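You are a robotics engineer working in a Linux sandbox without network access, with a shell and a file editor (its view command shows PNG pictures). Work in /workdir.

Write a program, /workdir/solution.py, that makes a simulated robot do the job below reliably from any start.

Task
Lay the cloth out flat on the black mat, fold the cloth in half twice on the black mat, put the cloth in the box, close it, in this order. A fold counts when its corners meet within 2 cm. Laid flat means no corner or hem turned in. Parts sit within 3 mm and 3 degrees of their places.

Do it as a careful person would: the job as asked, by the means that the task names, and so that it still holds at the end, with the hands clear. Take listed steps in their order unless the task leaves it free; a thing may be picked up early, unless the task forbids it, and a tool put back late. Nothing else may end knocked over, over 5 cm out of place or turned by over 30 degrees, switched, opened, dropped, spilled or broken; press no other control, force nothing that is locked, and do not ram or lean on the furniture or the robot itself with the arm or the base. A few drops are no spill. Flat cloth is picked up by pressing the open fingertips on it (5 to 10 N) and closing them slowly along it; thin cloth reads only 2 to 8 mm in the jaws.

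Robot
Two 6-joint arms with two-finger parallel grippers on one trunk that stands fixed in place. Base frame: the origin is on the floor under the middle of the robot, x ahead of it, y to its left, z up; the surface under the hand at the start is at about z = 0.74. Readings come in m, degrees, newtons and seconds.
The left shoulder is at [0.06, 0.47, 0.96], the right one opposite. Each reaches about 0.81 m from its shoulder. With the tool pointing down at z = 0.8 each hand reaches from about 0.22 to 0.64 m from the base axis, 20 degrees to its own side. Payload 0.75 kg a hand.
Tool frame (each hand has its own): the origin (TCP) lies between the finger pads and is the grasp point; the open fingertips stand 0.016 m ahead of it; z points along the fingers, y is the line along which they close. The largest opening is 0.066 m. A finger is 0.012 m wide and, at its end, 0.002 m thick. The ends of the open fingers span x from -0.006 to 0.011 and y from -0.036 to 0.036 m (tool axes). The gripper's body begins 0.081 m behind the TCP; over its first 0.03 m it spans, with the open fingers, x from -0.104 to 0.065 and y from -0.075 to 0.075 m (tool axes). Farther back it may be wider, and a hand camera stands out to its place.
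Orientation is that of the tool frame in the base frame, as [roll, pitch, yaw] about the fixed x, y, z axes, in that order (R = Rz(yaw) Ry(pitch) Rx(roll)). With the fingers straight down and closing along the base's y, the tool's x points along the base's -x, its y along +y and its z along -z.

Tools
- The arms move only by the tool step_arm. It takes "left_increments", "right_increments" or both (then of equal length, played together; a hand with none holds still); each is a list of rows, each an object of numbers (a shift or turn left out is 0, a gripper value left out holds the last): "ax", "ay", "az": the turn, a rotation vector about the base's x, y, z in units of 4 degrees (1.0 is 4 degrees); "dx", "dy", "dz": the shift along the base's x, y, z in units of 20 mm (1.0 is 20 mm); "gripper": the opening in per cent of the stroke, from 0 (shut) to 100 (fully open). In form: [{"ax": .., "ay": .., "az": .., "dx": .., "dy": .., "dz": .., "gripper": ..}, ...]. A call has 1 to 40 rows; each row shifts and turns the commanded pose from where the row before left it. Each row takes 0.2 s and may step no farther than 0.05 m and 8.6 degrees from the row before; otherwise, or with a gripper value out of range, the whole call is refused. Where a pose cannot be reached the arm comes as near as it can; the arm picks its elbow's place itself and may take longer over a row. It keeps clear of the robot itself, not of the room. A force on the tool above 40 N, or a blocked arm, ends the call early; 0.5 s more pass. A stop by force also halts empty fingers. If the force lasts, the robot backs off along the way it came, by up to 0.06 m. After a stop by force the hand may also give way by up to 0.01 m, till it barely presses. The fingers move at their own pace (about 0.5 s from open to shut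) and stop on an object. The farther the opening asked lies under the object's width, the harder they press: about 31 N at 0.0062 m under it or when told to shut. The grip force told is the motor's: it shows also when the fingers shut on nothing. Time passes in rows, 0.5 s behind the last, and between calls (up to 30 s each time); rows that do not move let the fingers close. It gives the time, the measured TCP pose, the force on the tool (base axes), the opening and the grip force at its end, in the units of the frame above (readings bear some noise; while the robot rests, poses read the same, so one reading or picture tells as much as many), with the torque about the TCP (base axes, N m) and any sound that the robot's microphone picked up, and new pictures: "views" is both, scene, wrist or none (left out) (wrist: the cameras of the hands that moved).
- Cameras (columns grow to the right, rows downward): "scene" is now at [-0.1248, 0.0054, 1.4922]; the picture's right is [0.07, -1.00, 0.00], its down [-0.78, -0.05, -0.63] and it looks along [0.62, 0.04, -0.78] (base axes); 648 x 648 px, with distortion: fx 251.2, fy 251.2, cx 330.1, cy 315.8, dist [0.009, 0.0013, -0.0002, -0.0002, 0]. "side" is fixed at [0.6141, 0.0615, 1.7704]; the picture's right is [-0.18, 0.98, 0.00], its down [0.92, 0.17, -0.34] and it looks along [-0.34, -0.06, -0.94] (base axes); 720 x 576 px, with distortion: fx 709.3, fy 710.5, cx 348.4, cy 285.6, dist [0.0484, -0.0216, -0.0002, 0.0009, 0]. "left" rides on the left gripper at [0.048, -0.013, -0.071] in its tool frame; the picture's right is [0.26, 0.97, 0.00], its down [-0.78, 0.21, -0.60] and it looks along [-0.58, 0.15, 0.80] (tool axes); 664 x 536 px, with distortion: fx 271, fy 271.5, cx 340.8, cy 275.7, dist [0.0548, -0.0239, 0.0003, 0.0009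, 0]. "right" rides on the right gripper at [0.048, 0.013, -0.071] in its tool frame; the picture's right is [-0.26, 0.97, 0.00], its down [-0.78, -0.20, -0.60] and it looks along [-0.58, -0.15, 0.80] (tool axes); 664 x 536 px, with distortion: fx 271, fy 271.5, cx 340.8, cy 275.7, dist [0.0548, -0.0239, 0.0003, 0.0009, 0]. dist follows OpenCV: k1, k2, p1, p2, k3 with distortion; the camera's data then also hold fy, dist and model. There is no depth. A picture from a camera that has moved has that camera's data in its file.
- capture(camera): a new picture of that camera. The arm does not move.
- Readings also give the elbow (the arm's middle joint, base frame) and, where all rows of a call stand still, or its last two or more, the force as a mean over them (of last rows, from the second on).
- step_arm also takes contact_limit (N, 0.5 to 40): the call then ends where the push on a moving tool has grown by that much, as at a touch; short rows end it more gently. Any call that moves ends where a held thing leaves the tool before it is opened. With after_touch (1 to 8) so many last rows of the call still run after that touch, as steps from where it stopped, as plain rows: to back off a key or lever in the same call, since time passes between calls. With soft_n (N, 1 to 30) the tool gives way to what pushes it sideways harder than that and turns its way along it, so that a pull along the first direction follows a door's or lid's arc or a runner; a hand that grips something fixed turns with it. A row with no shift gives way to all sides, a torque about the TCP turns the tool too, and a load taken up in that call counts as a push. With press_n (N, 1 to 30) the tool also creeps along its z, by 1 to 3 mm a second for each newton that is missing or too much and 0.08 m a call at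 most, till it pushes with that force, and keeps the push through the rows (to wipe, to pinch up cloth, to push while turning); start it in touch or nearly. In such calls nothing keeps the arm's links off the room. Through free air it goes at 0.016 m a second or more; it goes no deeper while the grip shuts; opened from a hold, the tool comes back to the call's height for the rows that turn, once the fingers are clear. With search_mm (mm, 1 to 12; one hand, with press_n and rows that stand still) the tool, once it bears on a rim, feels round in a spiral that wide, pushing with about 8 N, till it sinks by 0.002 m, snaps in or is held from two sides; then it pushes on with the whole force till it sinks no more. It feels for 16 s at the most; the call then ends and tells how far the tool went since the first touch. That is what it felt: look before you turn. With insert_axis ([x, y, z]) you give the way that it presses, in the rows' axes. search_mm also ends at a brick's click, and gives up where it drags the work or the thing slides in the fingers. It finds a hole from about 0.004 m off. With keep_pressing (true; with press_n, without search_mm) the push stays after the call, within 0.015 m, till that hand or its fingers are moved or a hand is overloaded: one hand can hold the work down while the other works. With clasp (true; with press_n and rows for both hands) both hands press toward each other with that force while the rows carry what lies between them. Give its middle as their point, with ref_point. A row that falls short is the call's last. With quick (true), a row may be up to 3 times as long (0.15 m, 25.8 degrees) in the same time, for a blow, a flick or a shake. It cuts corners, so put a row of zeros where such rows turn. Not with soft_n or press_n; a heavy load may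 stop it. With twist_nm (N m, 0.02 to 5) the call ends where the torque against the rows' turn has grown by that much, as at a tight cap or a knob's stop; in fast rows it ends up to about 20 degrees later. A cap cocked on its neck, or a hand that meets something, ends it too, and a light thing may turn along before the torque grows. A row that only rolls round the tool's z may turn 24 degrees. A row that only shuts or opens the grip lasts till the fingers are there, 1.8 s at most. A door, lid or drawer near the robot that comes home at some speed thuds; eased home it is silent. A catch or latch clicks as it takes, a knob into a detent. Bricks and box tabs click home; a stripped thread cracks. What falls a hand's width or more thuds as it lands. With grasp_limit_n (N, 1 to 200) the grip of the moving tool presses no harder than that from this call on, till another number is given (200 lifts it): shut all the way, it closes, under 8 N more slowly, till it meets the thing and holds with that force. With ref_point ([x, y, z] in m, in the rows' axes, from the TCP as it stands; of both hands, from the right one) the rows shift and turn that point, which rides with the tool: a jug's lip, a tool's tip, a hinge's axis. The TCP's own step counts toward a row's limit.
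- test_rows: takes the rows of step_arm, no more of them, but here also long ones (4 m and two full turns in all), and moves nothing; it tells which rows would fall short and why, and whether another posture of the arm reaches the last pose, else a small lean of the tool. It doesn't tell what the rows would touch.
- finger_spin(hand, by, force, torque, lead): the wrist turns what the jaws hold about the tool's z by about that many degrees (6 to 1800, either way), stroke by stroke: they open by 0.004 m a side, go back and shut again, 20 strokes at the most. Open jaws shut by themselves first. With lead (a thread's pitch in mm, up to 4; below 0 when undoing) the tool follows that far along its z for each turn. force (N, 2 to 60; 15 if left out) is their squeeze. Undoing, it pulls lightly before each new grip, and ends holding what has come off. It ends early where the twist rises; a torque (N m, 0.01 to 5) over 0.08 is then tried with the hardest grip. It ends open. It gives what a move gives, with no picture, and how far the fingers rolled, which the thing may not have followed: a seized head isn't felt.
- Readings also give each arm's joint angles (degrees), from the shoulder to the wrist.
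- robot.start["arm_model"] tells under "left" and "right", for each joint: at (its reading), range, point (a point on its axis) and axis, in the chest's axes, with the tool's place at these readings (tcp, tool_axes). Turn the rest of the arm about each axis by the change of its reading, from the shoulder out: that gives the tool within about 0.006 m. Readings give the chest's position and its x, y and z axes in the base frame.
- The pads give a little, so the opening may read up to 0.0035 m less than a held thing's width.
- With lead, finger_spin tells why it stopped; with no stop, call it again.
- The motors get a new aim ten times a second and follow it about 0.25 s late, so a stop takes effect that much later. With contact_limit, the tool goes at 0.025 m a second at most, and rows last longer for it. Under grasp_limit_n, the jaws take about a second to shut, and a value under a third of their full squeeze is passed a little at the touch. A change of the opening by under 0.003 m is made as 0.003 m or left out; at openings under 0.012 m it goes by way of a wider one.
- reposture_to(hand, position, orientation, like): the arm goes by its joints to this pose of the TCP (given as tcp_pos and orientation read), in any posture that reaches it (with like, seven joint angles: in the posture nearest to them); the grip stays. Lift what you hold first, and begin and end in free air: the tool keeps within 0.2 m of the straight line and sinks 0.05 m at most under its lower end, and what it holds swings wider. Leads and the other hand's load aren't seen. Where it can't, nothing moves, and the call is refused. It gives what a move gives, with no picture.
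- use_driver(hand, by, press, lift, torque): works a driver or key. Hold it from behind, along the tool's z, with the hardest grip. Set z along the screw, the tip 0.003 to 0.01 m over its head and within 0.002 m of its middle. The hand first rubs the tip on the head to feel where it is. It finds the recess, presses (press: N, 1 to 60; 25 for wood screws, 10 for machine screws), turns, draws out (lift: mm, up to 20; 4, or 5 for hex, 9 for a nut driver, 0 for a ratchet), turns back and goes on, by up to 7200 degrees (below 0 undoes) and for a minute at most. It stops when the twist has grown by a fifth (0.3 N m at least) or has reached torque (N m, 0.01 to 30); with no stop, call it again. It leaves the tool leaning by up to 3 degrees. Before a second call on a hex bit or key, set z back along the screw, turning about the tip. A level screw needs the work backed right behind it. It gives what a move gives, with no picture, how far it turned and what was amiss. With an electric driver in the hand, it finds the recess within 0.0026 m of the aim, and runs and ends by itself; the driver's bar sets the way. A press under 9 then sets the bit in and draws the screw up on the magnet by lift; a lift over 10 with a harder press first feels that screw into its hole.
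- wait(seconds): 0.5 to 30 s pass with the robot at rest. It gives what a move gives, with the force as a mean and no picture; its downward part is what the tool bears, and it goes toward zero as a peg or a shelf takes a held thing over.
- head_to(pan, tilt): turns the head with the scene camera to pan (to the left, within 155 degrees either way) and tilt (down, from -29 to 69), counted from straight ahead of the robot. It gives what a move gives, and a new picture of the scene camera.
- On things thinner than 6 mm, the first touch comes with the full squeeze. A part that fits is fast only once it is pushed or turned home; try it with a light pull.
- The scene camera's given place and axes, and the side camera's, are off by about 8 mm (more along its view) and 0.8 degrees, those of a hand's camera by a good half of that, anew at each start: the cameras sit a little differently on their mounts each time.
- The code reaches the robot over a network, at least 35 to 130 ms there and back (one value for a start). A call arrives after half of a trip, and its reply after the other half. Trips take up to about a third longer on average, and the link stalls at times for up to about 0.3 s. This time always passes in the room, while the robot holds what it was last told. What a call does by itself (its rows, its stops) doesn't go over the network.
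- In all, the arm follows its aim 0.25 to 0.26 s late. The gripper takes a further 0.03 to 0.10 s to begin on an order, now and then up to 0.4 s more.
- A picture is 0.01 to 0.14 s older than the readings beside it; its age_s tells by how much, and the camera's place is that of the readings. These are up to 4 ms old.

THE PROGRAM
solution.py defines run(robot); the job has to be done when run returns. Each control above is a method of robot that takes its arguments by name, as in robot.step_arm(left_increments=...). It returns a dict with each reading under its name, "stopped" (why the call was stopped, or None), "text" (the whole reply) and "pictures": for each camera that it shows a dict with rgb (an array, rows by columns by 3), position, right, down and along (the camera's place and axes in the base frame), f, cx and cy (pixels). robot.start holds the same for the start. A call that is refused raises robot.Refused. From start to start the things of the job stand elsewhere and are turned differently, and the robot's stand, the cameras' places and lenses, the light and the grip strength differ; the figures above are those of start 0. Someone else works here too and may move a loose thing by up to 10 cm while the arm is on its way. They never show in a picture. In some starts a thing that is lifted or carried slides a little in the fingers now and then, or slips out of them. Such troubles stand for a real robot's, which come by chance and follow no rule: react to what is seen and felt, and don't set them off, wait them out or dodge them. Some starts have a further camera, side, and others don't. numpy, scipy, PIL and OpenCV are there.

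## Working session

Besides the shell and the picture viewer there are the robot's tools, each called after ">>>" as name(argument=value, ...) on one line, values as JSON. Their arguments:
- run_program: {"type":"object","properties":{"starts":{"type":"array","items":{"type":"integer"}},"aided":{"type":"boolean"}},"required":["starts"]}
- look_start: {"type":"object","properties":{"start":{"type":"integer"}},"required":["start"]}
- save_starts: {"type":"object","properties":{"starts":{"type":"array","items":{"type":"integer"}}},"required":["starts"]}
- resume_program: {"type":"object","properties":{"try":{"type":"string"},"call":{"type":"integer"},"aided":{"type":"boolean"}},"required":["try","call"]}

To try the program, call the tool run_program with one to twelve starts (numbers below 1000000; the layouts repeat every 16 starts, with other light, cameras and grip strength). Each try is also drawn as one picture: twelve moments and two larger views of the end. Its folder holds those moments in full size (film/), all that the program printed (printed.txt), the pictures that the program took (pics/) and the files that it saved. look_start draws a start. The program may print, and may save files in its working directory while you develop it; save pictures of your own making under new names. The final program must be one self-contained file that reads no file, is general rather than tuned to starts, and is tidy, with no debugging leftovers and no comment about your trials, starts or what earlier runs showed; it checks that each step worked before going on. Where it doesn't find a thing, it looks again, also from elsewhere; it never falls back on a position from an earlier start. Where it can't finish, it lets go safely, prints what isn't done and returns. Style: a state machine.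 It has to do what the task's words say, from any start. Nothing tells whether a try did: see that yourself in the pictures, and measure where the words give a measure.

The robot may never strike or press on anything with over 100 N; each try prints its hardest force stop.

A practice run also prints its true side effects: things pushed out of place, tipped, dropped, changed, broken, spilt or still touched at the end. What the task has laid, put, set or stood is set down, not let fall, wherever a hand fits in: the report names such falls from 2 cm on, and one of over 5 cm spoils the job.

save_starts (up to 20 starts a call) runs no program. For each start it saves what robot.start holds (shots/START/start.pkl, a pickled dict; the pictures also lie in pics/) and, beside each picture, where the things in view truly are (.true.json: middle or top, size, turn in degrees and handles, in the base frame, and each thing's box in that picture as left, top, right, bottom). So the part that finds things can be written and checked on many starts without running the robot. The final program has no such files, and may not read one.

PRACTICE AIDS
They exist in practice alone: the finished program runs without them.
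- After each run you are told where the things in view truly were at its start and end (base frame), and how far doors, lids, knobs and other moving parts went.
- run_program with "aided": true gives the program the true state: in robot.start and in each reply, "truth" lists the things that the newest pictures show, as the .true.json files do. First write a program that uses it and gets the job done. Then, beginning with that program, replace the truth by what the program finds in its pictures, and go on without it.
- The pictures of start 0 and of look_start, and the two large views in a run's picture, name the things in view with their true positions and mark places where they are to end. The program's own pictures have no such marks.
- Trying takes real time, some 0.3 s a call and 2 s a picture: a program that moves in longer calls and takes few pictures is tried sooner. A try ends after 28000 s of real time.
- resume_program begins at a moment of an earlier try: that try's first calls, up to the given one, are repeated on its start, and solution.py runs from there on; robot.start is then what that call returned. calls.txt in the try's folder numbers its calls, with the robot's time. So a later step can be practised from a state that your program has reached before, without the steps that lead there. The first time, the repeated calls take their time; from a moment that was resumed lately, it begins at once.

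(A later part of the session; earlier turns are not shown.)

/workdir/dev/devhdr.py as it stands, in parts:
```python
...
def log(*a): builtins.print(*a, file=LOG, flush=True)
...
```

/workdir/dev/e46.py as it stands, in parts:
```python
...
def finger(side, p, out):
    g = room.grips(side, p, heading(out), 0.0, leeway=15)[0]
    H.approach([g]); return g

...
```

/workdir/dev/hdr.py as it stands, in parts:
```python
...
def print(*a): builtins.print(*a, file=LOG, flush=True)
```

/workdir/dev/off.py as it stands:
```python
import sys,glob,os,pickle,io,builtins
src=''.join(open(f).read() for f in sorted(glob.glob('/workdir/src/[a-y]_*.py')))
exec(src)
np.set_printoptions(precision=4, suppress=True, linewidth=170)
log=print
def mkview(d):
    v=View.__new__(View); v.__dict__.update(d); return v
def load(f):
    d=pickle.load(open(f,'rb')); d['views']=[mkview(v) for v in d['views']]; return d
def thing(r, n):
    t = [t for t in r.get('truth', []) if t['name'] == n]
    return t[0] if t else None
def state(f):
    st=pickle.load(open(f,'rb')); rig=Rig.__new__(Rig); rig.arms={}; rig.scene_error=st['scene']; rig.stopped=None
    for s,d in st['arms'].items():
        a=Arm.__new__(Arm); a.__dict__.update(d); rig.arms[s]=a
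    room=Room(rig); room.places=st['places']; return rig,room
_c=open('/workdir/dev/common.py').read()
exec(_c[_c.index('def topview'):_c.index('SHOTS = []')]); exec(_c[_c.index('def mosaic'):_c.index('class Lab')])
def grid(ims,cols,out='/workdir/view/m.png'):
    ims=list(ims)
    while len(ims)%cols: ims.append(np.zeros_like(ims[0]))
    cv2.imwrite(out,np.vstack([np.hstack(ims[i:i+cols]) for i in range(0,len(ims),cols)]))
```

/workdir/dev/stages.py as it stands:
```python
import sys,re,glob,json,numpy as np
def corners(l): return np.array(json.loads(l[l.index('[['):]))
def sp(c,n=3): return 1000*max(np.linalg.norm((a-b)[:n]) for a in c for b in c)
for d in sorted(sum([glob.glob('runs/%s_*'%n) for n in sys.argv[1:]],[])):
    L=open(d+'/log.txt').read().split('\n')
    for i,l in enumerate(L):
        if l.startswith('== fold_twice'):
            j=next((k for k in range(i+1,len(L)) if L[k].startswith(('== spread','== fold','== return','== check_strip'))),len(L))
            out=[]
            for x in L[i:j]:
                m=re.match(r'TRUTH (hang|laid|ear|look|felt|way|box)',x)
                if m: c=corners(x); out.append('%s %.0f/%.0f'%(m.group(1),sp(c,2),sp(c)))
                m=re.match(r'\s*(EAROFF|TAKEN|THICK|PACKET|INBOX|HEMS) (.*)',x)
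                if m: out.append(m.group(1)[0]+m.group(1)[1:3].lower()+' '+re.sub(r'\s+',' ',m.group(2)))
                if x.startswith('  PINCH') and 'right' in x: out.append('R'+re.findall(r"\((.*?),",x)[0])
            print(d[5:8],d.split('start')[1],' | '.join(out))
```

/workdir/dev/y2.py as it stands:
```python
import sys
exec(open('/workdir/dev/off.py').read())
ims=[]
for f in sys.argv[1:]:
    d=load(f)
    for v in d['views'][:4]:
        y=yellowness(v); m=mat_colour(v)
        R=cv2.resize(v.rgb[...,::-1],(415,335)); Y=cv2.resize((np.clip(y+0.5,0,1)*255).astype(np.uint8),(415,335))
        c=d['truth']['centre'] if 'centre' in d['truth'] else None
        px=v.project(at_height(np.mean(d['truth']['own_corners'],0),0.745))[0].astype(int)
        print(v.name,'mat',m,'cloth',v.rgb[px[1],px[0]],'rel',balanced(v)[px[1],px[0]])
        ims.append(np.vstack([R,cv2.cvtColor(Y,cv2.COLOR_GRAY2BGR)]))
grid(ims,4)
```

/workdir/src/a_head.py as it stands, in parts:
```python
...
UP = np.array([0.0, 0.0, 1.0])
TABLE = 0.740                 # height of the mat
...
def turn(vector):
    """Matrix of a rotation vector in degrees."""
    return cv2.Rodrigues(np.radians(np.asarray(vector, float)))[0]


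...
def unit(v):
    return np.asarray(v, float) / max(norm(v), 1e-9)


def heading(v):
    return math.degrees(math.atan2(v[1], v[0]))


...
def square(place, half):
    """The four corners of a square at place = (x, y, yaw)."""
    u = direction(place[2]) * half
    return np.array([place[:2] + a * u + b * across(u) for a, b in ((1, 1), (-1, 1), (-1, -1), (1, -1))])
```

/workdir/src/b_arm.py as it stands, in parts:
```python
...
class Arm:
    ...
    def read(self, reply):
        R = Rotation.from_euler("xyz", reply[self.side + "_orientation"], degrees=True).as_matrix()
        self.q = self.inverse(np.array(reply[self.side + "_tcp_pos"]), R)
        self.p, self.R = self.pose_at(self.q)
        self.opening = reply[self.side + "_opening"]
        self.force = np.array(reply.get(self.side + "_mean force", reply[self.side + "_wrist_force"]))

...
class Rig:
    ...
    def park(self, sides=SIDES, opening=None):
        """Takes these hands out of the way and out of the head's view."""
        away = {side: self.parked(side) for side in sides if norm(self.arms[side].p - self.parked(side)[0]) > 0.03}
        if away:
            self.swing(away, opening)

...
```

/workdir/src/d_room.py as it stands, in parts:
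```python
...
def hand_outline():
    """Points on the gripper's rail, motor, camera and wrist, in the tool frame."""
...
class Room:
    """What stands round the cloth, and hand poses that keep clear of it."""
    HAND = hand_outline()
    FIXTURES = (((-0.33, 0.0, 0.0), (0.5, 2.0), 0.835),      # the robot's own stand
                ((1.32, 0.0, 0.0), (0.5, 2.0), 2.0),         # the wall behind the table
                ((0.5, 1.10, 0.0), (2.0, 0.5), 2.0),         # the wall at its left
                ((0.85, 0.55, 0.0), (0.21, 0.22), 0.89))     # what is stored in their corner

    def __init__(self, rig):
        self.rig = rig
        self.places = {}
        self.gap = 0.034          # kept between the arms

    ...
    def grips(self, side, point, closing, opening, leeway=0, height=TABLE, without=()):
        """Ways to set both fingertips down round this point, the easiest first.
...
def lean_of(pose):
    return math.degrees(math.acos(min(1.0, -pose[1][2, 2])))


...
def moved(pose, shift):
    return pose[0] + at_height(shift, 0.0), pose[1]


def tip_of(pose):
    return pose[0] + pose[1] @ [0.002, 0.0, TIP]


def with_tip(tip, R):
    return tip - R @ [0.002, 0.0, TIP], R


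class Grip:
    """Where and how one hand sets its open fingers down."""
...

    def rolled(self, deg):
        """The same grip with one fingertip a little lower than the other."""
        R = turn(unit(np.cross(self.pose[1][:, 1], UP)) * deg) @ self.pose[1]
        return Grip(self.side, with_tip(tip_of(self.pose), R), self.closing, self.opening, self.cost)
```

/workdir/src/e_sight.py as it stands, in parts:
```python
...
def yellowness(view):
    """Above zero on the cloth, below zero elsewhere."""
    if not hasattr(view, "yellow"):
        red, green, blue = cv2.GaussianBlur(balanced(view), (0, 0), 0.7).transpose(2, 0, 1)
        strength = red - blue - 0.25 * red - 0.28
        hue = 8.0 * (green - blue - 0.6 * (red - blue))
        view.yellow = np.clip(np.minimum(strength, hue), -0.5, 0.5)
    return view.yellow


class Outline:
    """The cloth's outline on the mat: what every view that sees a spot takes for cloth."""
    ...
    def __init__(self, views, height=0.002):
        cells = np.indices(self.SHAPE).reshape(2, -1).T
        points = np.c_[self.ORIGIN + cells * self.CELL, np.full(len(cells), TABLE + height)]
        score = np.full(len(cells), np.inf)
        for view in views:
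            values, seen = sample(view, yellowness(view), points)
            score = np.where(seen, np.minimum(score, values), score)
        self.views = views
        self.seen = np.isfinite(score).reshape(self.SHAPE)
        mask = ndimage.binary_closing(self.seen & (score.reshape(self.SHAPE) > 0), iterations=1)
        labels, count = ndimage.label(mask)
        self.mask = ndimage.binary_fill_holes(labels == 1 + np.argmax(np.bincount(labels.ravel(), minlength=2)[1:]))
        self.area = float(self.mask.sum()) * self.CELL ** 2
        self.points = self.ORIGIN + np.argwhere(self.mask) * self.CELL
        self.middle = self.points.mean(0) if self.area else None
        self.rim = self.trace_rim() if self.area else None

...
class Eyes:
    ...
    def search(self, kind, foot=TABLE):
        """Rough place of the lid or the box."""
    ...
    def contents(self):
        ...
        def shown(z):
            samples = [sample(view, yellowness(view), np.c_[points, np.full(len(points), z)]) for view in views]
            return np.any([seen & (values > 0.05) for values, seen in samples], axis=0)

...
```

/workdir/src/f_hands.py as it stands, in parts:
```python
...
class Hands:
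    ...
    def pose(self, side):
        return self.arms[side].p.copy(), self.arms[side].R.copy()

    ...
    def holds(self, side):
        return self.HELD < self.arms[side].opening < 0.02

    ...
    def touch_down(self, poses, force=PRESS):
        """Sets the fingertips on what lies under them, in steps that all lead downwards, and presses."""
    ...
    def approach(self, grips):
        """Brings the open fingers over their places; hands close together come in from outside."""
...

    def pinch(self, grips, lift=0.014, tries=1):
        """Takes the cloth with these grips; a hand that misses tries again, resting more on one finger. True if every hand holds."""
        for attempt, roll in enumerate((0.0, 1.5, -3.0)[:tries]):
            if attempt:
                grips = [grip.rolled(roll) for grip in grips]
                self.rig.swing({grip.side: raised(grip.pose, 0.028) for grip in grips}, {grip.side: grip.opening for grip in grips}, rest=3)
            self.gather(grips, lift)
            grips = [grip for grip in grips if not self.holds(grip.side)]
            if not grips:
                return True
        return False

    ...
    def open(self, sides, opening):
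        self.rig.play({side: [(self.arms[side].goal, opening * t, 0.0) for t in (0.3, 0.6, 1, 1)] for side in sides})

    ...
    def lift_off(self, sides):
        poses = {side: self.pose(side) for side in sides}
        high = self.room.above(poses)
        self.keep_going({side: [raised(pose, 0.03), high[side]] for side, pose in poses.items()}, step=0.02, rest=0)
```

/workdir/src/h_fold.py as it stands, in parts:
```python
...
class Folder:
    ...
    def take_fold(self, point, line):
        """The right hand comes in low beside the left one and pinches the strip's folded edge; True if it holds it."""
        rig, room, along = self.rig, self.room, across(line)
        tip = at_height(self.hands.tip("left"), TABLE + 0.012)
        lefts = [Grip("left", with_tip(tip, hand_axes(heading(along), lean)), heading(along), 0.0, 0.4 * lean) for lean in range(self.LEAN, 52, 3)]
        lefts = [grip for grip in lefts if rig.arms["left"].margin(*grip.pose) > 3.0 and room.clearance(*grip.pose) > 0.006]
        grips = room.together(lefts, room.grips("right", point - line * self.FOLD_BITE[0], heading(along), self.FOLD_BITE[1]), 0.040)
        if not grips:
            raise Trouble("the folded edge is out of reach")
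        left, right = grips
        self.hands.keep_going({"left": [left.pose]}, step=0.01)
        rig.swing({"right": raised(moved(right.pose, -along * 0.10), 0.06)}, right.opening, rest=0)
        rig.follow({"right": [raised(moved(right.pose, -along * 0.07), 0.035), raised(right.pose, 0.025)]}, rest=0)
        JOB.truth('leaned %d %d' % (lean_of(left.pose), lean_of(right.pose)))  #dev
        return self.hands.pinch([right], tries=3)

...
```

```bash
cd /workdir && python3 - <<'P'
import re
f='src/e_sight.py'; s=open(f).read()
s=s.replace("""        hue = 8.0 * (green - blue - 0.6 * (red - blue))
        view.yellow = np.clip(np.minimum(strength, hue), -0.5, 0.5)
""","""        hue = 8.0 * (green - blue - 0.6 * (red - blue))
        raw = cv2.GaussianBlur(view.rgb.astype(np.float32), (0, 0), 0.7)
        bright = raw[..., :2].min(2)
        overexposed = np.minimum((bright - 225.0) / 60.0, (bright - raw[..., 2] - 55.0) / 100.0)
        view.yellow = np.clip(np.maximum(np.minimum(strength, hue), overexposed), -0.5, 0.5)
""")
s=s.replace("""        self.views = views
        self.seen = np.isfinite(score).reshape(self.SHAPE)
""","""        score[(points[:, :2] > Room.STORE).all(1)] = -1.0
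        self.views = views  #dev
        self.seen = np.isfinite(score).reshape(self.SHAPE)
""")
open(f,'w').write(s)
f='src/d_room.py'; s=open(f).read()
s=s.replace("""    HAND = hand_outline()
""","""    HAND = hand_outline()
    STORE = (0.64, 0.33)      # cartons stand beyond this x and y
""")
open(f,'w').write(s)
P
grep -n "\.views" src/*.py dev/common.py; ls runs/095_start92/ | head -30; python3 dev/y2.py runs/095_start92/snap10.pkl runs/095_start92/snap00.pkl
```

```text
src/e_sight.py:31:        self.views = views  #dev
src/e_sight.py:197:            yield from self.views_from({side: self.viewpoint(side, at_height((0.48, y * SIGN[side]), TABLE), 0.45, beyond=0.12) for side in SIDES})
src/e_sight.py:221:                sightings += [(kinds[view.name], view) for view in self.views_from(poses)]
src/e_sight.py:226:                    sightings += [(kinds[OTHER[side]], view) for view in self.views_from({side: pose})]
src/e_sight.py:245:                views += self.views_from({side: self.viewpoint(side, at_height(place, foot + 0.02), distance, roll + 7.0 * attempt)})
src/e_sight.py:290:            views += self.views_from({"left": self.viewpoint("left", at_height(box, TABLE + 0.03), 0.42, roll)})
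src/e_sight.py:322:            views += self.views_from(poses)
dev/common.py:59:        s.truth('look %d %s' % (s.n + 1, s.text)); s.dump(o.views)
dev/common.py:61:        im, s.px = mosaic(o.views, (lo + hi) / 2, max(0.14, (hi - lo).max() / 2 + 0.03), 480)
dev/common.py:102:    ims = [mosaic(o.views, p - u * 0.025, 0.05, 240)[0] for p, u in zip(sq.corners, sq.outward)]
calls.txt
film
film.png
log.txt
pics
printed.txt
shot01.png
shot02.png
shot03.png
shot04.png
shot05.png
shot06.png
shot07.png
shot08.png
shot09.png
shot10.png
shot11.png
shot12.png
shot13.png
shot14.png
shot15.png
shot16.png
shot17.png
shot18.png
shot19.png
shot20.png
shot21.png
shot22.png
shot23.png
shot24.png
left mat [86.0288 87.9274 85.5618] cloth [246 225  86] rel [2.8595 2.5589 1.0051]
right mat [136.3152 126.438  116.5183] cloth [255 255 163] rel [1.8707 2.0168 1.3989]
left mat [79.6957 81.5199 79.    ] cloth [238 216  79] rel [2.9864 2.6497 1.    ]
right mat [121.5187 112.8218 102.814 ] cloth [255 255 131] rel [2.0984 2.2602 1.2741]Traceback (most recent call last):
  File "/workdir/dev/y2.py", line 5, in <module>
    d=load(f)
  File "<string>", line 9, in load
FileNotFoundError: [Errno 2] No such file or directory: 'runs/095_start92/snap00.pkl'
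```

```bash
cd /workdir && ls runs/095_start92/*.pkl | head -30; python3 dev/y2.py runs/095_start92/snap10.pkl runs/095_start92/snap01.pkl
```

```text
runs/095_start92/snap01.pkl
runs/095_start92/snap02.pkl
runs/095_start92/snap03.pkl
runs/095_start92/snap04.pkl
runs/095_start92/snap05.pkl
runs/095_start92/snap06.pkl
runs/095_start92/snap07.pkl
runs/095_start92/snap08.pkl
runs/095_start92/snap09.pkl
runs/095_start92/snap10.pkl
runs/095_start92/snap11.pkl
runs/095_start92/snap12.pkl
runs/095_start92/snap13.pkl
runs/095_start92/snap14.pkl
runs/095_start92/snap15.pkl
runs/095_start92/snap16.pkl
runs/095_start92/snap17.pkl
runs/095_start92/snap18.pkl
runs/095_start92/snap19.pkl
runs/095_start92/snap20.pkl
runs/095_start92/snap21.pkl
runs/095_start92/snap22.pkl
runs/095_start92/snap23.pkl
runs/095_start92/snap24.pkl
runs/095_start92/snap25.pkl
runs/095_start92/spread1.pkl
left mat [86.0288 87.9274 85.5618] cloth [246 225  86] rel [2.8595 2.5589 1.0051]
right mat [136.3152 126.438  116.5183] cloth [255 255 163] rel [1.8707 2.0168 1.3989]
left mat [79.6957 81.5199 79.    ] cloth [238 216  79] rel [2.9864 2.6497 1.    ]
right mat [121.5187 112.8218 102.814 ] cloth [255 255 131] rel [2.0984 2.2602 1.2741]
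left mat [86.5024 88.3281 85.867 ] cloth [239 213  67] rel [2.7629 2.4115 0.7803]
right mat [130.0719 121.     110.494 ] cloth [255 255  95] rel [1.9605 2.1074 0.8598]
left mat [78.7473 80.3032 77.7457] cloth [224 201  63] rel [2.8445 2.503  0.8103]
right mat [121.3422 112.7139 102.8899] cloth [249 218  69] rel [2.052  1.9341 0.6706]
```

View /workdir/view/m.png

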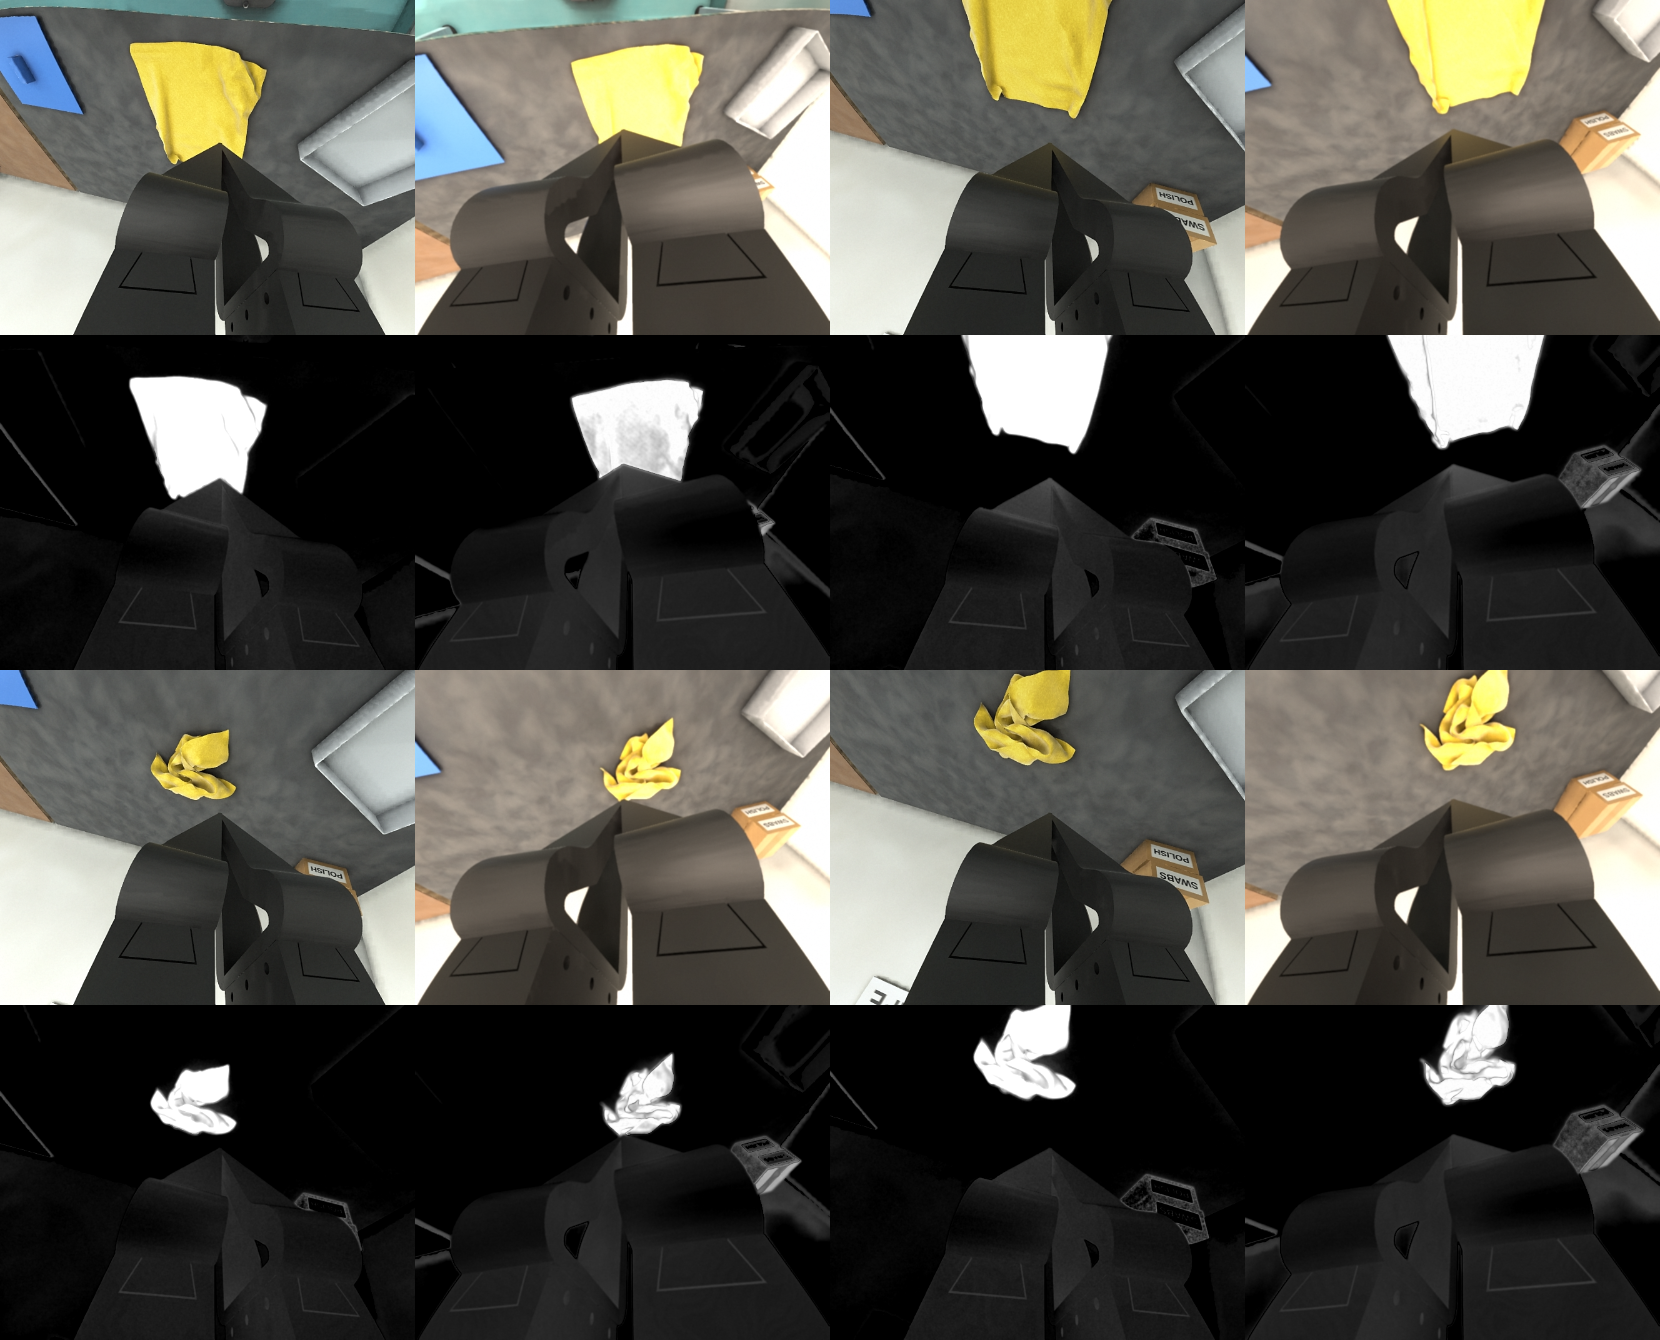

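```bash
cd /workdir && for d in runs/093_* runs/094_* runs/095_*; do python3 - "$d" <<'P'
import sys,re
d=sys.argv[1]; L=open(d+'/log.txt').read().split('\n')
feels=[]; mat=None; out=None
for l in L:
    if 'FEEL' in l:
        m=re.search(r'\]\s+(-?[\d.]+) \[',l); feels.append(float(m.group(1)))
    if 'THICK' in l: th=float(l.split()[-1]); top=feels[-1]; mat=top-th*1.2
    if 'EAROFF' in l: off=l.split('EAROFF')[1].strip()
    if 'TAKEN' in l: tk=float(l.split()[-1])
    if 'PACKET' in l: pk=l.split()[-1]
    if 'INBOX' in l: print(d[5:],'mat %.1f thick %.1f'%(mat,th),'ear',off,'taken %.1f'%(tk*1000),'packet',pk,'inbox',l.split()[-1])
P
done; python3 dev/stages.py 095 | head -60
```

```text
093_start80 mat 2.6 thick 3.3 ear [-2. 13.] taken 4.3 packet 17 inbox 18
093_start81 mat 5.0 thick 2.6 ear [1. 4.] taken 2.2 packet 14 inbox 53
093_start84 mat 0.8 thick 1.9 ear [0. 7.] taken 3.3 packet 16 inbox inf
093_start85 mat -0.1 thick 2.3 ear [ 1. 19.] taken 3.7 packet 11 inbox 11
093_start86 mat -0.3 thick 2.3 ear [-5. 12.] taken 3.6 packet 16 inbox 22
093_start87 mat -0.4 thick 2.1 ear [-4. 20.] taken 2.7 packet 11 inbox 30
093_start88 mat 1.1 thick 3.3 ear [-5. 17.] taken 4.3 packet 22 inbox 0
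093_start89 mat -2.5 thick 2.5 ear [-7. 16.] taken 3.9 packet 12 inbox 19
093_start91 mat 1.4 thick 2.5 ear [-7. 17.] taken 3.2 packet 15 inbox 0
094_start81 mat 5.0 thick 2.6 ear [2. 5.] taken 4.0 packet 9 inbox 37
095_start101 mat -1.9 thick 2.9 ear [-9. 30.] taken 5.6 packet 15 inbox 15
095_start102 mat 0.5 thick 3.3 ear [ 8. -6.] taken 0.0 packet 10 inbox 32
095_start93 mat 2.3 thick 2.6 ear [-10.  10.] taken 10.0 packet 14 inbox 13
095_start96 mat 3.0 thick 3.1 ear [ 1. 12.] taken 1.9 packet 7 inbox 39
095_start98 mat 2.3 thick 2.9 ear [-6. 22.] taken 2.3 packet 14 inbox 49
095_start99 mat 2.3 thick 2.9 ear [ 0. 16.] taken 3.1 packet 8 inbox 38
095 100 Hem 0.004 | R0.0 | R0.0 | R0.0 | look 280/280 | Pac inf
095 100 Hem 0.0034 | R0.0022 | hang 20/30 | laid 33/33 | ear 35/35 | look 35/35 | Pac 45
095 101 Hem 0.0032 | R0.0 | R0.0 | R0.0004 | look 278/278 | Pac inf
095 101 Hem 0.004 | R0.002 | hang 24/24 | laid 9/10 | ear 10/10 | look 10/10 | Pac 15 | Thi 2.85 | felt 10/10 | Ear [-9. 30.] | Tak 0.0056 | way 17/17 | way 14/14 | box 15/15 | Inb 15
095 102 Hem 0.0031 | R0.0017 | hang 50/50 | laid 24/24 | ear 23/23 | look 23/23 | Pac 28
095 102 Hem 0.0058 | R0.0054 | hang 31/42 | laid 39/40 | ear 39/40 | look 39/39 | Pac 49
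095 102 Hem 0.0034 | R0.0058 | hang 25/26 | look 9/15 | Pac 10 | Thi 3.31 | felt 9/15 | Ear [ 8. -6.] | Tak 0.0 | Tak 0.0 | way 16/20 | way 25/25 | box 25/25 | Inb 32 | box 151/151
095 103 Hem 0.0 | look 305/305 | Pac inf
095 103 Hem 0.0036 | R0.0 | R0.0 | R0.0016 | hang 49/50 | laid 51/51 | ear 50/51 | look 50/51 | Pac 65
095 93 Hem 0.0054 | R0.002 | hang 33/33 | laid 21/24 | ear 20/23 | look 19/23 | Pac 14 | Thi 2.62 | felt 20/20 | Ear [-10. 10.] | Tak 0.01 | way 20/20 | way 22/28 | box 23/29 | Inb 13
095 94 Hem 0.0038 | R0.0019 | hang 56/57 | laid 27/27 | ear 28/28 | look 28/29 | Pac 32
095 94 Hem 0.0032 | R0.0022 | hang 50/50 | laid 14/20 | ear 13/19 | look 13/19 | Pac 24
095 94 Hem 0.0027 | R0.0024 | hang 50/50 | laid 32/32 | ear 31/31 | look 31/31 | Pac 33
095 95 Hem 0.0107 | R0.0 | R0.0015 | hang 137/140 | laid 178/178 | ear 175/175 | look 176/176 | Pac inf
095 96 Hem 0.0035 | R0.0057 | hang 28/28 | laid 11/22 | ear 12/21 | look 11/21 | Pac 7 | Thi 3.09 | felt 22/26 | Ear [ 1. 12.] | Tak 0.0019 | way 25/33 | way 40/41 | box 41/42 | Inb 39 | box 108/110
095 96 Hem 0.0043 | R0.0 | R0.0 | R0.0 | look 282/282 | Pac inf
095 97 Hem 0.0042 | R0.0017 | hang 38/39 | laid 25/29 | ear 25/30 | look 25/29 | Pac 29
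095 98 Hem 0.0033 | R0.0023 | hang 21/21 | laid 11/12 | ear 12/13 | look 11/12 | Pac 14 | Thi 2.86 | felt 11/12 | Ear [-6. 22.] | Tak 0.0023 | way 20/20 | way 27/28 | box 27/28 | Inb 49 | box 154/155
095 98 Hem 0.0036 | R0.0046 | hang 37/38 | laid 13/24 | ear 15/25 | look 15/25 | Pac 12 | Thi 2.24 | felt 15/25
095 99 Hem 0.002 | R0.0 | R0.0 | R0.0 | look 276/276 | Pac inf
095 99 Hem 0.0035 | R0.0055 | hang 42/42 | laid 13/17 | ear 12/18 | look 11/18 | Pac 8 | Thi 2.88 | felt 13/18 | Ear [ 0. 16.] | Tak 0.0031 | way 25/28 | way 33/37 | box 32/36 | Inb 38 | box 191/191
```

```bash
cd /workdir && python3 dev/stages.py 093; diff old/src_v11/h_fold.py src/h_fold.py; diff old/src_v11/f_hands.py src/f_hands.py
```

```text
093 80 Hem 0.0042 | R0.0015 | hang 24/24 | laid 13/13 | ear 10/10 | look 10/10 | Pac 17 | Thi 3.26 | Ear [-2. 13.] | Tak 0.0043 | way 10/10 | way 16/16 | box 16/16 | Inb 18
093 81 Hem 0.0037 | R0.0019 | hang 30/31 | laid 14/15 | ear 14/15 | look 13/14 | Pac 14 | Thi 2.62 | Ear [1. 4.] | Tak 0.0022 | way 22/22 | way 77/77 | box 77/77 | Inb 53
093 83 Hem 0.0048 | R0.0063 | hang 33/33 | look 16/24 | Pac 21 | Thi 1.52
093 83 Hem 0.0041 | R0.0019 | hang 39/39 | laid 15/20 | ear 16/20 | look 15/20 | Pac 17 | Thi 1.70
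093 84 Hem 0.0037 | R0.0022 | hang 35/35 | laid 17/25 | ear 17/26 | look 18/26 | Pac 16 | Thi 1.90 | Ear [0. 7.] | Tak 0.0033 | way 17/23 | way 33/40 | box 33/41 | Inb inf
093 85 Hem 0.0031 | R0.0022 | hang 29/30 | laid 15/21 | ear 15/20 | look 14/20 | Pac 11 | Thi 2.32 | Ear [ 1. 19.] | Tak 0.0037 | way 14/17 | way 22/24 | box 22/24 | Inb 11
093 86 Hem 0.0032 | R0.0072 | hang 29/30 | laid 20/21 | ear 21/21 | look 21/21 | Pac 16 | Thi 2.28 | Ear [-5. 12.] | Tak 0.0036 | way 25/25 | way 22/23 | box 21/22 | Inb 22
093 87 Hem 0.0034 | R0.0015 | hang 34/34 | laid 9/18 | ear 10/17 | look 10/17 | Pac 11 | Thi 2.09 | Ear [-4. 20.] | Tak 0.0027 | way 16/17 | way 23/28 | box 23/28 | Inb 30
093 88 Hem 0.0035 | R0.0017 | hang 33/33 | laid 10/11 | ear 9/9 | look 10/11 | Pac 22 | Thi 3.34 | Ear [-5. 17.] | Tak 0.0043 | way 8/9 | way 17/17 | box 17/17 | Inb 0
093 89 Hem 0.0049 | R0.0 | R0.0 | R0.0 | look 259/259 | Pac inf
093 89 Hem 0.006 | R0.0021 | hang 55/55 | laid 12/15 | ear 12/14 | look 13/15 | Pac 12 | Thi 2.49 | Ear [-7. 16.] | Tak 0.0039 | way 12/13 | way 17/22 | box 17/22 | Inb 19
093 90 Hem 0.0036 | R0.0019 | hang 46/46 | laid 19/23 | ear 18/22 | look 18/22 | Pac 22 | Thi 1.86
093 91 Hem 0.0048 | R0.0019 | hang 26/26 | laid 16/20 | ear 16/20 | look 15/19 | Pac 15 | Thi 2.48 | Ear [-7. 17.] | Tak 0.0032 | way 20/20 | way 15/17 | box 15/18 | Inb 0
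7,10d6
<     HANG = 0.92               # height of the fingertips while the halves hang free
<     OPENING = 0.052
<     LEAN = 16                 # of the fingers that take two hems at once
<     PUSH, INSET, BACK, CREST = 0.026, 0.007, 0.010, 0.010
12,16c8,22
<     DESCENT = ((0.005, 0.891), (0.125, 0.860), (0.215, 0.79), (0.24, 0.765), (0.25, 0.753))       # distance gone and height
<     TRAIL = 38.0
<     FOLD_BITE = (0.002, 0.042)
<     EAR = -25.0
<     STOW_WAY = ((-0.14, 1.04), (-0.14, 0.975), (-0.06, 0.93), (0.0, 0.88), (0.05, 0.82), (0.075, 0.785), (0.09, 0.765))
---
>     HANG = 0.92               # height of the fingertips while the halves hang free
>     DESCENT = ((0.005, 0.891), (0.122, 0.860), (0.208, 0.79), (0.232, 0.765), (0.24, 0.753))       # distance gone and height
>     FIRST, SECOND = np.array([0.215, -0.05]), np.array([0.56, 0.0])         # where each fold is hung before it is laid down
>     TRAIL = 38.0              # tilt of the fingers at the end of the second fold
>     OPENING, LEAN = 0.052, 16                   # of the fingers that take two hems at once
>     PUSH, BACK = 0.026, 0.010                   # how far they push the upper hem away, and draw it back
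>     INSET, CREST = 0.007, 0.010                 # how far in they pinch the lower hem, and how high they take its ridge
>     FOLD_BITE = (0.002, 0.042)                  # on a folded edge: how far in, and how wide
>     EAR_TILT, EAR_BACK, EAR_HEIGHT = 25.0, 0.011, 0.016        # how the corner to be taken again is bent up
>     TAIL = 0.17               # from the held corner to the point about which the folded cloth swings
>     SWING = ((0.0, 0.165, 0.785), (0.08, 0.163, 0.80), (0.26, 0.168, 0.80), (0.45, 0.173, 0.80),
>              (0.63, 0.172, 0.82), (0.82, 0.168, 0.84), (1.0, 0.172, 0.84))      # share of the swing, reach and height
>     WAY_IN = 115.0            # heading of the box's diagonal along which the cloth is drawn in
>     ENTRY = ((-0.094, -0.02, 0.835, 0.0), (-0.03, 0.008, 0.83, 0.1), (0.044, 0.012, 0.825, 0.5),
>              (0.086, 0.0, 0.81, 0.9), (0.082, 0.0, 0.765, 1.0))                 # along that diagonal, beside it, height and share of the turn
19a26,31
>         self.tail = None          # a point near the four free corners of the folded cloth
>         self.ear = np.zeros(2)  #dev
> 
>     def apex(self, square):
>         """Which corner of the folded cloth is the one where both folds cross."""
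>         return (int(np.linalg.norm(square.corners - self.tail, axis=1).argmin()) + 2) % 4
45c57
<         grips = self.room.together(*[self.room.grips(side, middles[side] - SIGN[side] * line * 0.010, heading(across(line)), self.OPENING)
---
>         grips = self.room.together(*[self.room.grips(side, middles[side] - SIGN[side] * line * 0.010, heading(across(line)), 0.046)
51c63
<             self.lay(np.array([0.208, -0.05]), direction(0.0))
---
>             self.lay(self.FIRST, direction(0.0))
98c110
<         """Feels how many layers lie a little way in from this corner, and a little farther."""
---
>         """Feels how many layers lie a little way in from this corner."""
103c115
<         mat, *heights = (self.feel(corner - out * inset, R, within) for inset, within in ((-0.008, 0.004), (0.018, 0.002), (0.030, 0.003)))
---
>         mat, top = (self.feel(corner - out * inset, R, within) for inset, within in ((-0.008, 0.004), (0.018, 0.002)))
105,106c117,118
<         log('  THICK', ((np.array(heights) - mat) / self.LAYER).round(2))  #dev
<         return [round((height - mat) / self.LAYER) for height in heights]
---
>         log('  THICK %.2f' % ((top - mat) / self.LAYER)); JOB.truth('felt')  #dev
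>         return (top - mat) / self.LAYER
168a181
>         self.tail = self.SECOND + np.array([-0.35, 0.25]) * CLOTH
172c185
<             self.lay(np.array([0.56, 0.0]), direction(180.0), self.TRAIL)
---
>             self.lay(self.SECOND, direction(180.0), self.TRAIL)
181,182c194,195
<         tip = at_height(hands.tip("right"), TABLE + 0.007) - [0.003, 0.0, 0.0]
<         hands.carry({"right": [(tip, hands.closing("right"), np.array([0.0, -self.EAR, 0.0]))]})
---
>         tip, tilt = hands.tip("right")[:2] - [self.EAR_BACK, 0.0], np.array([0.0, self.EAR_TILT, 0.0])
>         hands.carry({"right": [(at_height(tip, TABLE + height), hands.closing("right"), tilt) for height in (self.EAR_HEIGHT, 0.007)]})
185c198
<         self.ear = hands.tip("right")[:2]
---
>         self.ear = hands.tip("right")[:2]  #dev
188,201c201,218
<     def way_in(self, into, out):
<         """Poses that draw the hanging cloth along a diagonal of the box, so that it trails and comes to lie straight."""
<         hands, box = self.hands, self.room.places["box"]
<         here, first = hands.tip("left")[:2], hands.closing("left")
<         last = first + wrap(heading(into) - heading(out))
<         way = [(at_height(here - out * back, z), first) for back, z in ((0.005, 0.80), (0.05, 0.90), (0.10, 0.98), (0.10, 1.04))]
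<         way += [(at_height(box[:2] + into * gone, z), last) for gone, z in self.STOW_WAY]
<         return hands.plan({"left": way}, 0.014, without=("inside",))
< 
<     def stow(self, square):
<         """Takes the folded cloth by the corner where both folds cross and lays it in the box; False if it was not picked up."""
<         hands, box = self.hands, self.room.places["box"]
<         out = square.outward[1]
<         grips = self.room.grips("left", square.corners[1] - out * 0.017, heading(across(out)), 0.056)
---
>     def take_apex(self, square, k):
>         """The left hand takes the corner where both folds cross: by its ear, else with a pinch. True if it holds it."""
>         hands, corner = self.hands, square.corners[k]
>         spine, inward = (unit(square.corners[(k + way) % 4] - corner) for way in (-1, 1))
>         log('  EAROFF', ((self.ear - corner) @ np.c_[spine, inward] * 1000).round())  #dev
>         self.rig.park(["right"])
>         for along in (0.013, 0.019):
>             for grip in self.room.grips("left", corner + inward * 0.015 + spine * along, heading(inward), 0.036, height=TABLE + 0.005)[:1]:
>                 grip.pose = with_tip(tip_of(grip.pose), turn(at_height(spine, 0.0) * -10.0) @ grip.pose[1])
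>                 hands.approach([grip])
>                 self.rig.settle({"left": grip.pose}, step=0.008)
>                 hands.shut(["left"], 0.0)
>                 hands.keep_going({"left": [raised(hands.pose("left"), 0.012)]}, step=0.01)
>                 log('  TAKEN', self.rig.arms['left'].opening)  #dev
>                 if hands.holds("left"):
>                     return True
>                 hands.let_go(["left"])
>         grips = self.room.grips("left", corner - square.outward[k] * 0.017, heading(across(square.outward[k])), 0.056)[:1]
204,223c221,243
<         self.rig.park(["right"])
<         hands.approach(grips[:1])
<         if not hands.pinch(grips[:1], tries=2):
<             hands.let_go(["left"])
<             return False
<         JOB.truth('taken %s' % self.rig.arms['left'].opening); JOB.wide('left', 'taken')  #dev
<         for into in sorted((direction(box[2] + 45.0 + 90.0 * k) for k in range(4)), key=lambda into: -into @ out):
<             try:
<                 route = self.way_in(into, out)
<             except Trouble:
<                 continue
<             log('  INTO', heading(into), heading(out))  #dev
<             for gone, z in self.STOW_WAY[1:2]:  #dev
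<                 n = int(np.argmin([norm(tip_of(p) - at_height(box[:2] + into * gone, z)) for p in route['left'][:-1]])) + 1  #dev
<                 hands.keep_going({'left': route['left'][:n]}, step=0.04, twist=7.5); JOB.truth('way %s' % self.rig.arms['left'].opening); JOB.box_side('way'); route = {'left': route['left'][n:]}  #dev
<             hands.keep_going(route, step=0.04, twist=7.5)
<             JOB.truth('in %s' % self.rig.arms['left'].opening)  #dev
<             hands.let_go(["left"], 0.024)
<             return True
<         raise Trouble("there is no way into the box")
---
>         hands.approach(grips)
>         return hands.pinch(grips, tries=2)
> 
>     def stow(self, square):
>         """Swings the folded cloth round on the mat and draws it over the rim into the box.
> 
>         It trails behind the corner where both folds cross, so that its layers stay on each other.
>         """
>         hands, box, k = self.hands, self.room.places["box"], self.apex(square)
>         if self.take_apex(square, k):
>             out, first = heading(square.outward[k]), hands.closing("left")
>             self.tail = hands.tip("left")[:2] - direction(out) * self.TAIL
>             into = self.WAY_IN + wrap(box[2] + 45.0 - self.WAY_IN, 90.0)
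>             swing = wrap(heading(box[:2] - direction(into) * 0.10 - self.tail) - out)
>             turning = [(at_height(self.tail + direction(out + swing * t) * reach, z), first + swing * t) for t, reach, z in self.SWING]
>             bend = wrap(into - out - swing)
>             entering = [(at_height(box[:2] + direction(into) * gone + across(direction(into)) * (0.009 * t - wide * bend / 40.0), z),
>                          first + swing + bend * t) for gone, wide, z, t in self.ENTRY]
>             for way in (turning, entering):
>                 if hands.holds("left"):
>                     hands.carry({"left": way}, 0.014, without=("inside",))
>                     JOB.truth('way %s' % self.rig.arms['left'].opening); JOB.box_side('way')  #dev
>         hands.let_go(["left"], 0.024)
94,95c94,95
<         """Takes the cloth with these grips; a hand that misses tries again. True if every hand holds."""
<         for attempt in range(tries):
---
>         """Takes the cloth with these grips; a hand that misses tries again, resting more on one finger. True if every hand holds."""
>         for attempt, roll in enumerate((0.0, 1.5, -3.0)[:tries]):
96a97
>                 grips = [grip.rolled(roll) for grip in grips]
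209c210,212
<             self.rig.go(low, step=0.01, contact=True, contact_limit=12)
---
>             for _ in range(2):
>                 if self.rig.go(low, step=0.01, contact=True, contact_limit=22):
>                     break
```

```bash
cd /workdir && python3 - <<'P'
def sub(f,*pairs):
    s=open(f).read()
    for a,b in pairs:
        assert s.count(a)==1,(f,a,s.count(a))
        s=s.replace(a,b)
    open(f,'w').write(s)
sub('src/h_fold.py',
("((0.005, 0.891), (0.122, 0.860), (0.208, 0.79), (0.232, 0.765), (0.24, 0.753))","((0.005, 0.891), (0.125, 0.860), (0.215, 0.79), (0.24, 0.765), (0.25, 0.753))"),
("np.array([0.215, -0.05]), np.array([0.56, 0.0])","np.array([0.208, -0.05]), np.array([0.568, 0.0])"),
("FOLD_BITE = (0.002, 0.042) ","FOLD_BITE = (0.005, 0.044) "),
("return self.hands.pinch([right], tries=3)","return self.hands.pinch([right], tries=3, deeper=line * -0.005)"),
("""        self.rig.park(["right"])
        for along in (0.013, 0.019):
            for grip in self.room.grips("left", corner + inward * 0.015 + spine * along, heading(inward), 0.036, height=TABLE + 0.005)[:1]:
""","""        self.rig.park(["right"])
        mat = self.mat_at(corner + square.outward[k] * 0.022, heading(inward))
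        for along in (0.013, 0.019):
            for grip in self.room.grips("left", corner + inward * 0.015 + spine * along, heading(inward), 0.036, height=mat + 0.0055)[:1]:
"""),
("""    def take_apex(self, square, k):
""","""    def mat_at(self, point, closing):
        \"\"\"The height at which the left fingertips meet the bare mat at this point.\"\"\"
        for grip in self.room.grips("left", point, closing, 0.0)[:1]:
            self.hands.approach([grip])
            self.hands.touch_down({"left": grip.pose})
            height = TABLE + (self.rig.arms["left"].p - grip.pose[0])[2]
            log('  MAT %.1f' % (1000 * (height - TABLE)), round(lean_of(grip.pose)))  #dev
            self.hands.lift_off(["left"])
            return height
        return TABLE

    def take_apex(self, square, k):
"""))
sub('src/f_hands.py',
('''    def pinch(self, grips, lift=0.014, tries=1):
        """Takes the cloth with these grips; a hand that misses tries again, resting more on one finger. True if every hand holds."""
''','''    def pinch(self, grips, lift=0.014, tries=1, deeper=(0.0, 0.0)):
        """Takes the cloth with these grips; True if every hand holds. A hand that misses tries again, so much deeper and more on one finger."""
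'''),
("grips = [grip.rolled(roll) for grip in grips]","grips = [grip.varied(roll, deeper) for grip in grips]"))
sub('src/d_room.py',
('''    def rolled(self, deg):
        """The same grip with one fingertip a little lower than the other."""
        R = turn(unit(np.cross(self.pose[1][:, 1], UP)) * deg) @ self.pose[1]
        return Grip(self.side, with_tip(tip_of(self.pose), R), self.closing, self.opening, self.cost)''',
'''    def varied(self, roll, shift):
        """The same grip shifted, and rolled so that one fingertip is a little lower than the other."""
        R = turn(unit(np.cross(self.pose[1][:, 1], UP)) * roll) @ self.pose[1]
        return Grip(self.side, moved(with_tip(tip_of(self.pose), R), shift), self.closing, self.opening, self.cost)'''))
sub('src/e_sight.py',
("            return np.any([seen & (values > 0.05) for values, seen in samples], axis=0)","            return np.any([seen & (values > 0.05) for values, seen in samples], axis=0) & (points < Room.STORE).any(1)"))
P
grep -n "rolled" src/* dev/common.py dev/mock.py; grep -n "STOP" runs/095_*/log.txt | cut -c1-220 | head -50
```

```text
src/d_room.py:150:        """The same grip shifted, and rolled so that one fingertip is a little lower than the other."""
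runs/095_start100/log.txt:100:   STOP t=556 stopped in row 2 (left hand): the held thing left the tool; the commanded pose is now the measured one
runs/095_start100/log.txt:109:   STOP t=594 stopped in row 3 (right hand): the held thing left the tool; the commanded pose is now the measured one
runs/095_start100/log.txt:112:   STOP t=604 stopped in row 4 (right hand): the force on the tool passed its limit at 40 N (the readings are from after the stop); the commanded pose is now the me
runs/095_start100/log.txt:162:   STOP t=815 stopped in row 2 (right hand): the held thing left the tool; the commanded pose is now the measured one
runs/095_start100/log.txt:179:   STOP t=887 stopped in row 3 (left hand): the held thing left the tool; the commanded pose is now the measured one
runs/095_start100/log.txt:214:   STOP t=1045 stopped in row 3 (left hand): the held thing left the tool; the commanded pose is now the measured one
runs/095_start101/log.txt:38:   STOP t=260 stopped in row 4 (right hand): the held thing left the tool; the commanded pose is now the measured one
runs/095_start101/log.txt:47:   STOP t=291 stopped in row 2 (left hand): the held thing left the tool; the commanded pose is now the measured one
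runs/095_start101/log.txt:112:   STOP t=653 stopped in row 3 (right hand): the held thing left the tool; the commanded pose is now the measured one
runs/095_start101/log.txt:128:   STOP t=713 stopped in row 4 (left hand): the held thing left the tool; the commanded pose is now the measured one
runs/095_start101/log.txt:146:   STOP t=797 stopped in row 4 (right hand): the held thing left the tool; the commanded pose is now the measured one
runs/095_start101/log.txt:164:   STOP t=878 stopped in row 4 (right hand): the held thing left the tool; the commanded pose is now the measured one
runs/095_start101/log.txt:199:   STOP t=1036 stopped in row 4 (right hand): the held thing left the tool; the commanded pose is now the measured one
runs/095_start101/log.txt:217:   STOP t=1120 stopped in row 3 (left hand): the held thing left the tool; the commanded pose is now the measured one
runs/095_start102/log.txt:29:   STOP t=184 stopped in row 3 (left hand): the held thing left the tool; the commanded pose is now the measured one
runs/095_start102/log.txt:92:   STOP t=504 stopped in row 11 (right hand): the held thing left the tool; the commanded pose is now the measured one
runs/095_start102/log.txt:109:   STOP t=560 stopped in row 3 (right hand): the held thing left the tool; the commanded pose is now the measured one
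runs/095_start102/log.txt:156:   STOP t=822 stopped in row 2 (left hand): the held thing left the tool; the commanded pose is now the measured one
runs/095_start102/log.txt:173:   STOP t=891 stopped in row 2 (left hand): the held thing left the tool; the commanded pose is now the measured one
runs/095_start102/log.txt:253:   STOP t=1294 stopped in row 2 (right hand): the held thing left the tool; the commanded pose is now the measured one
runs/095_start102/log.txt:280:   STOP t=1424 row 25 (row 25: the arm would meet the robot's body; short by 0.004 m and 0.0 degrees)
runs/095_start103/log.txt:29:   STOP t=195 stopped in row 3 (left hand): the held thing left the tool; the commanded pose is now the measured one
runs/095_start103/log.txt:95:   STOP t=525 stopped in row 2 (left hand): the held thing left the tool; the commanded pose is now the measured one
runs/095_start103/log.txt:135:   STOP t=740 stopped in row 1 (left hand): the held thing left the tool; the commanded pose is now the measured one
runs/095_start103/log.txt:202:   STOP t=1081 stopped in row 4 (left hand): the held thing left the tool; the commanded pose is now the measured one
runs/095_start103/log.txt:271:   STOP t=1385 stopped in row 2 (right hand): the held thing left the tool; the commanded pose is now the measured one
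runs/095_start103/log.txt:275:   STOP t=1398 stopped in row 3 (right hand): the held thing left the tool; the commanded pose is now the measured one
runs/095_start103/log.txt:295:   STOP t=1471 stopped in row 2 (left hand): the held thing left the tool; the commanded pose is now the measured one
runs/095_start92/log.txt:20:   STOP t=130 stopped in row 2 (right hand): the held thing left the tool; the commanded pose is now the measured one
runs/095_start92/log.txt:57:   STOP t=358 stopped in row 3 (left hand): the held thing left the tool; the commanded pose is now the measured one
runs/095_start92/log.txt:58:   STOP t=366 stopped in row 4 (right hand): the held thing left the tool; the commanded pose is now the measured one
runs/095_start92/log.txt:94:   STOP t=580 stopped in row 2 (right hand): the held thing left the tool; the commanded pose is now the measured one
runs/095_start92/log.txt:104:   STOP t=638 stopped in row 2 (left hand): the held thing left the tool; the commanded pose is now the measured one
runs/095_start92/log.txt:150:   STOP t=925 stopped in row 2 (left hand): the held thing left the tool; the commanded pose is now the measured one
runs/095_start92/log.txt:160:   STOP t=984 stopped in row 2 (left hand): the held thing left the tool; the commanded pose is now the measured one
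runs/095_start92/log.txt:179:   STOP t=1092 stopped in row 2 (right hand): the held thing left the tool; the commanded pose is now the measured one
runs/095_start92/log.txt:189:   STOP t=1154 stopped in row 3 (left hand): the held thing left the tool; the commanded pose is now the measured one
runs/095_start92/log.txt:234:   STOP t=1428 stopped in row 3 (right hand): the held thing left the tool; the commanded pose is now the measured one
runs/095_start93/log.txt:119:   STOP t=668 stopped in row 2 (left hand): the held thing left the tool; the commanded pose is now the measured one
runs/095_start94/log.txt:42:   STOP t=245 stopped in row 3 (right hand): the held thing left the tool; the commanded pose is now the measured one
runs/095_start94/log.txt:81:   STOP t=461 stopped in row 2 (left hand): the held thing left the tool; the commanded pose is now the measured one
runs/095_start94/log.txt:98:   STOP t=533 stopped in row 2 (left hand): the held thing left the tool; the commanded pose is now the measured one
runs/095_start94/log.txt:124:   STOP t=638 stopped in row 3 (left hand): the held thing left the tool; the commanded pose is now the measured one
runs/095_start94/log.txt:163:   STOP t=850 stopped in row 2 (right hand): the held thing left the tool; the commanded pose is now the measured one
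runs/095_start94/log.txt:180:   STOP t=921 stopped in row 2 (left hand): the held thing left the tool; the commanded pose is now the measured one
runs/095_start94/log.txt:206:   STOP t=1028 stopped in row 3 (left hand): the held thing left the tool; the commanded pose is now the measured one
runs/095_start94/log.txt:224:   STOP t=1117 stopped in row 1 (left hand): the held thing left the tool; the commanded pose is now the measured one
runs/095_start94/log.txt:225:   STOP t=1120 stopped in row 3 (right hand): the held thing left the tool; the commanded pose is now the measured one
runs/095_start94/log.txt:253:   STOP t=1270 stopped in row 2 (right hand): the held thing left the tool; the commanded pose is now the measured one
runs/095_start94/log.txt:292:   STOP t=1467 stopped in row 1 (right hand): the held thing left the tool; the commanded pose is now the measured one
```

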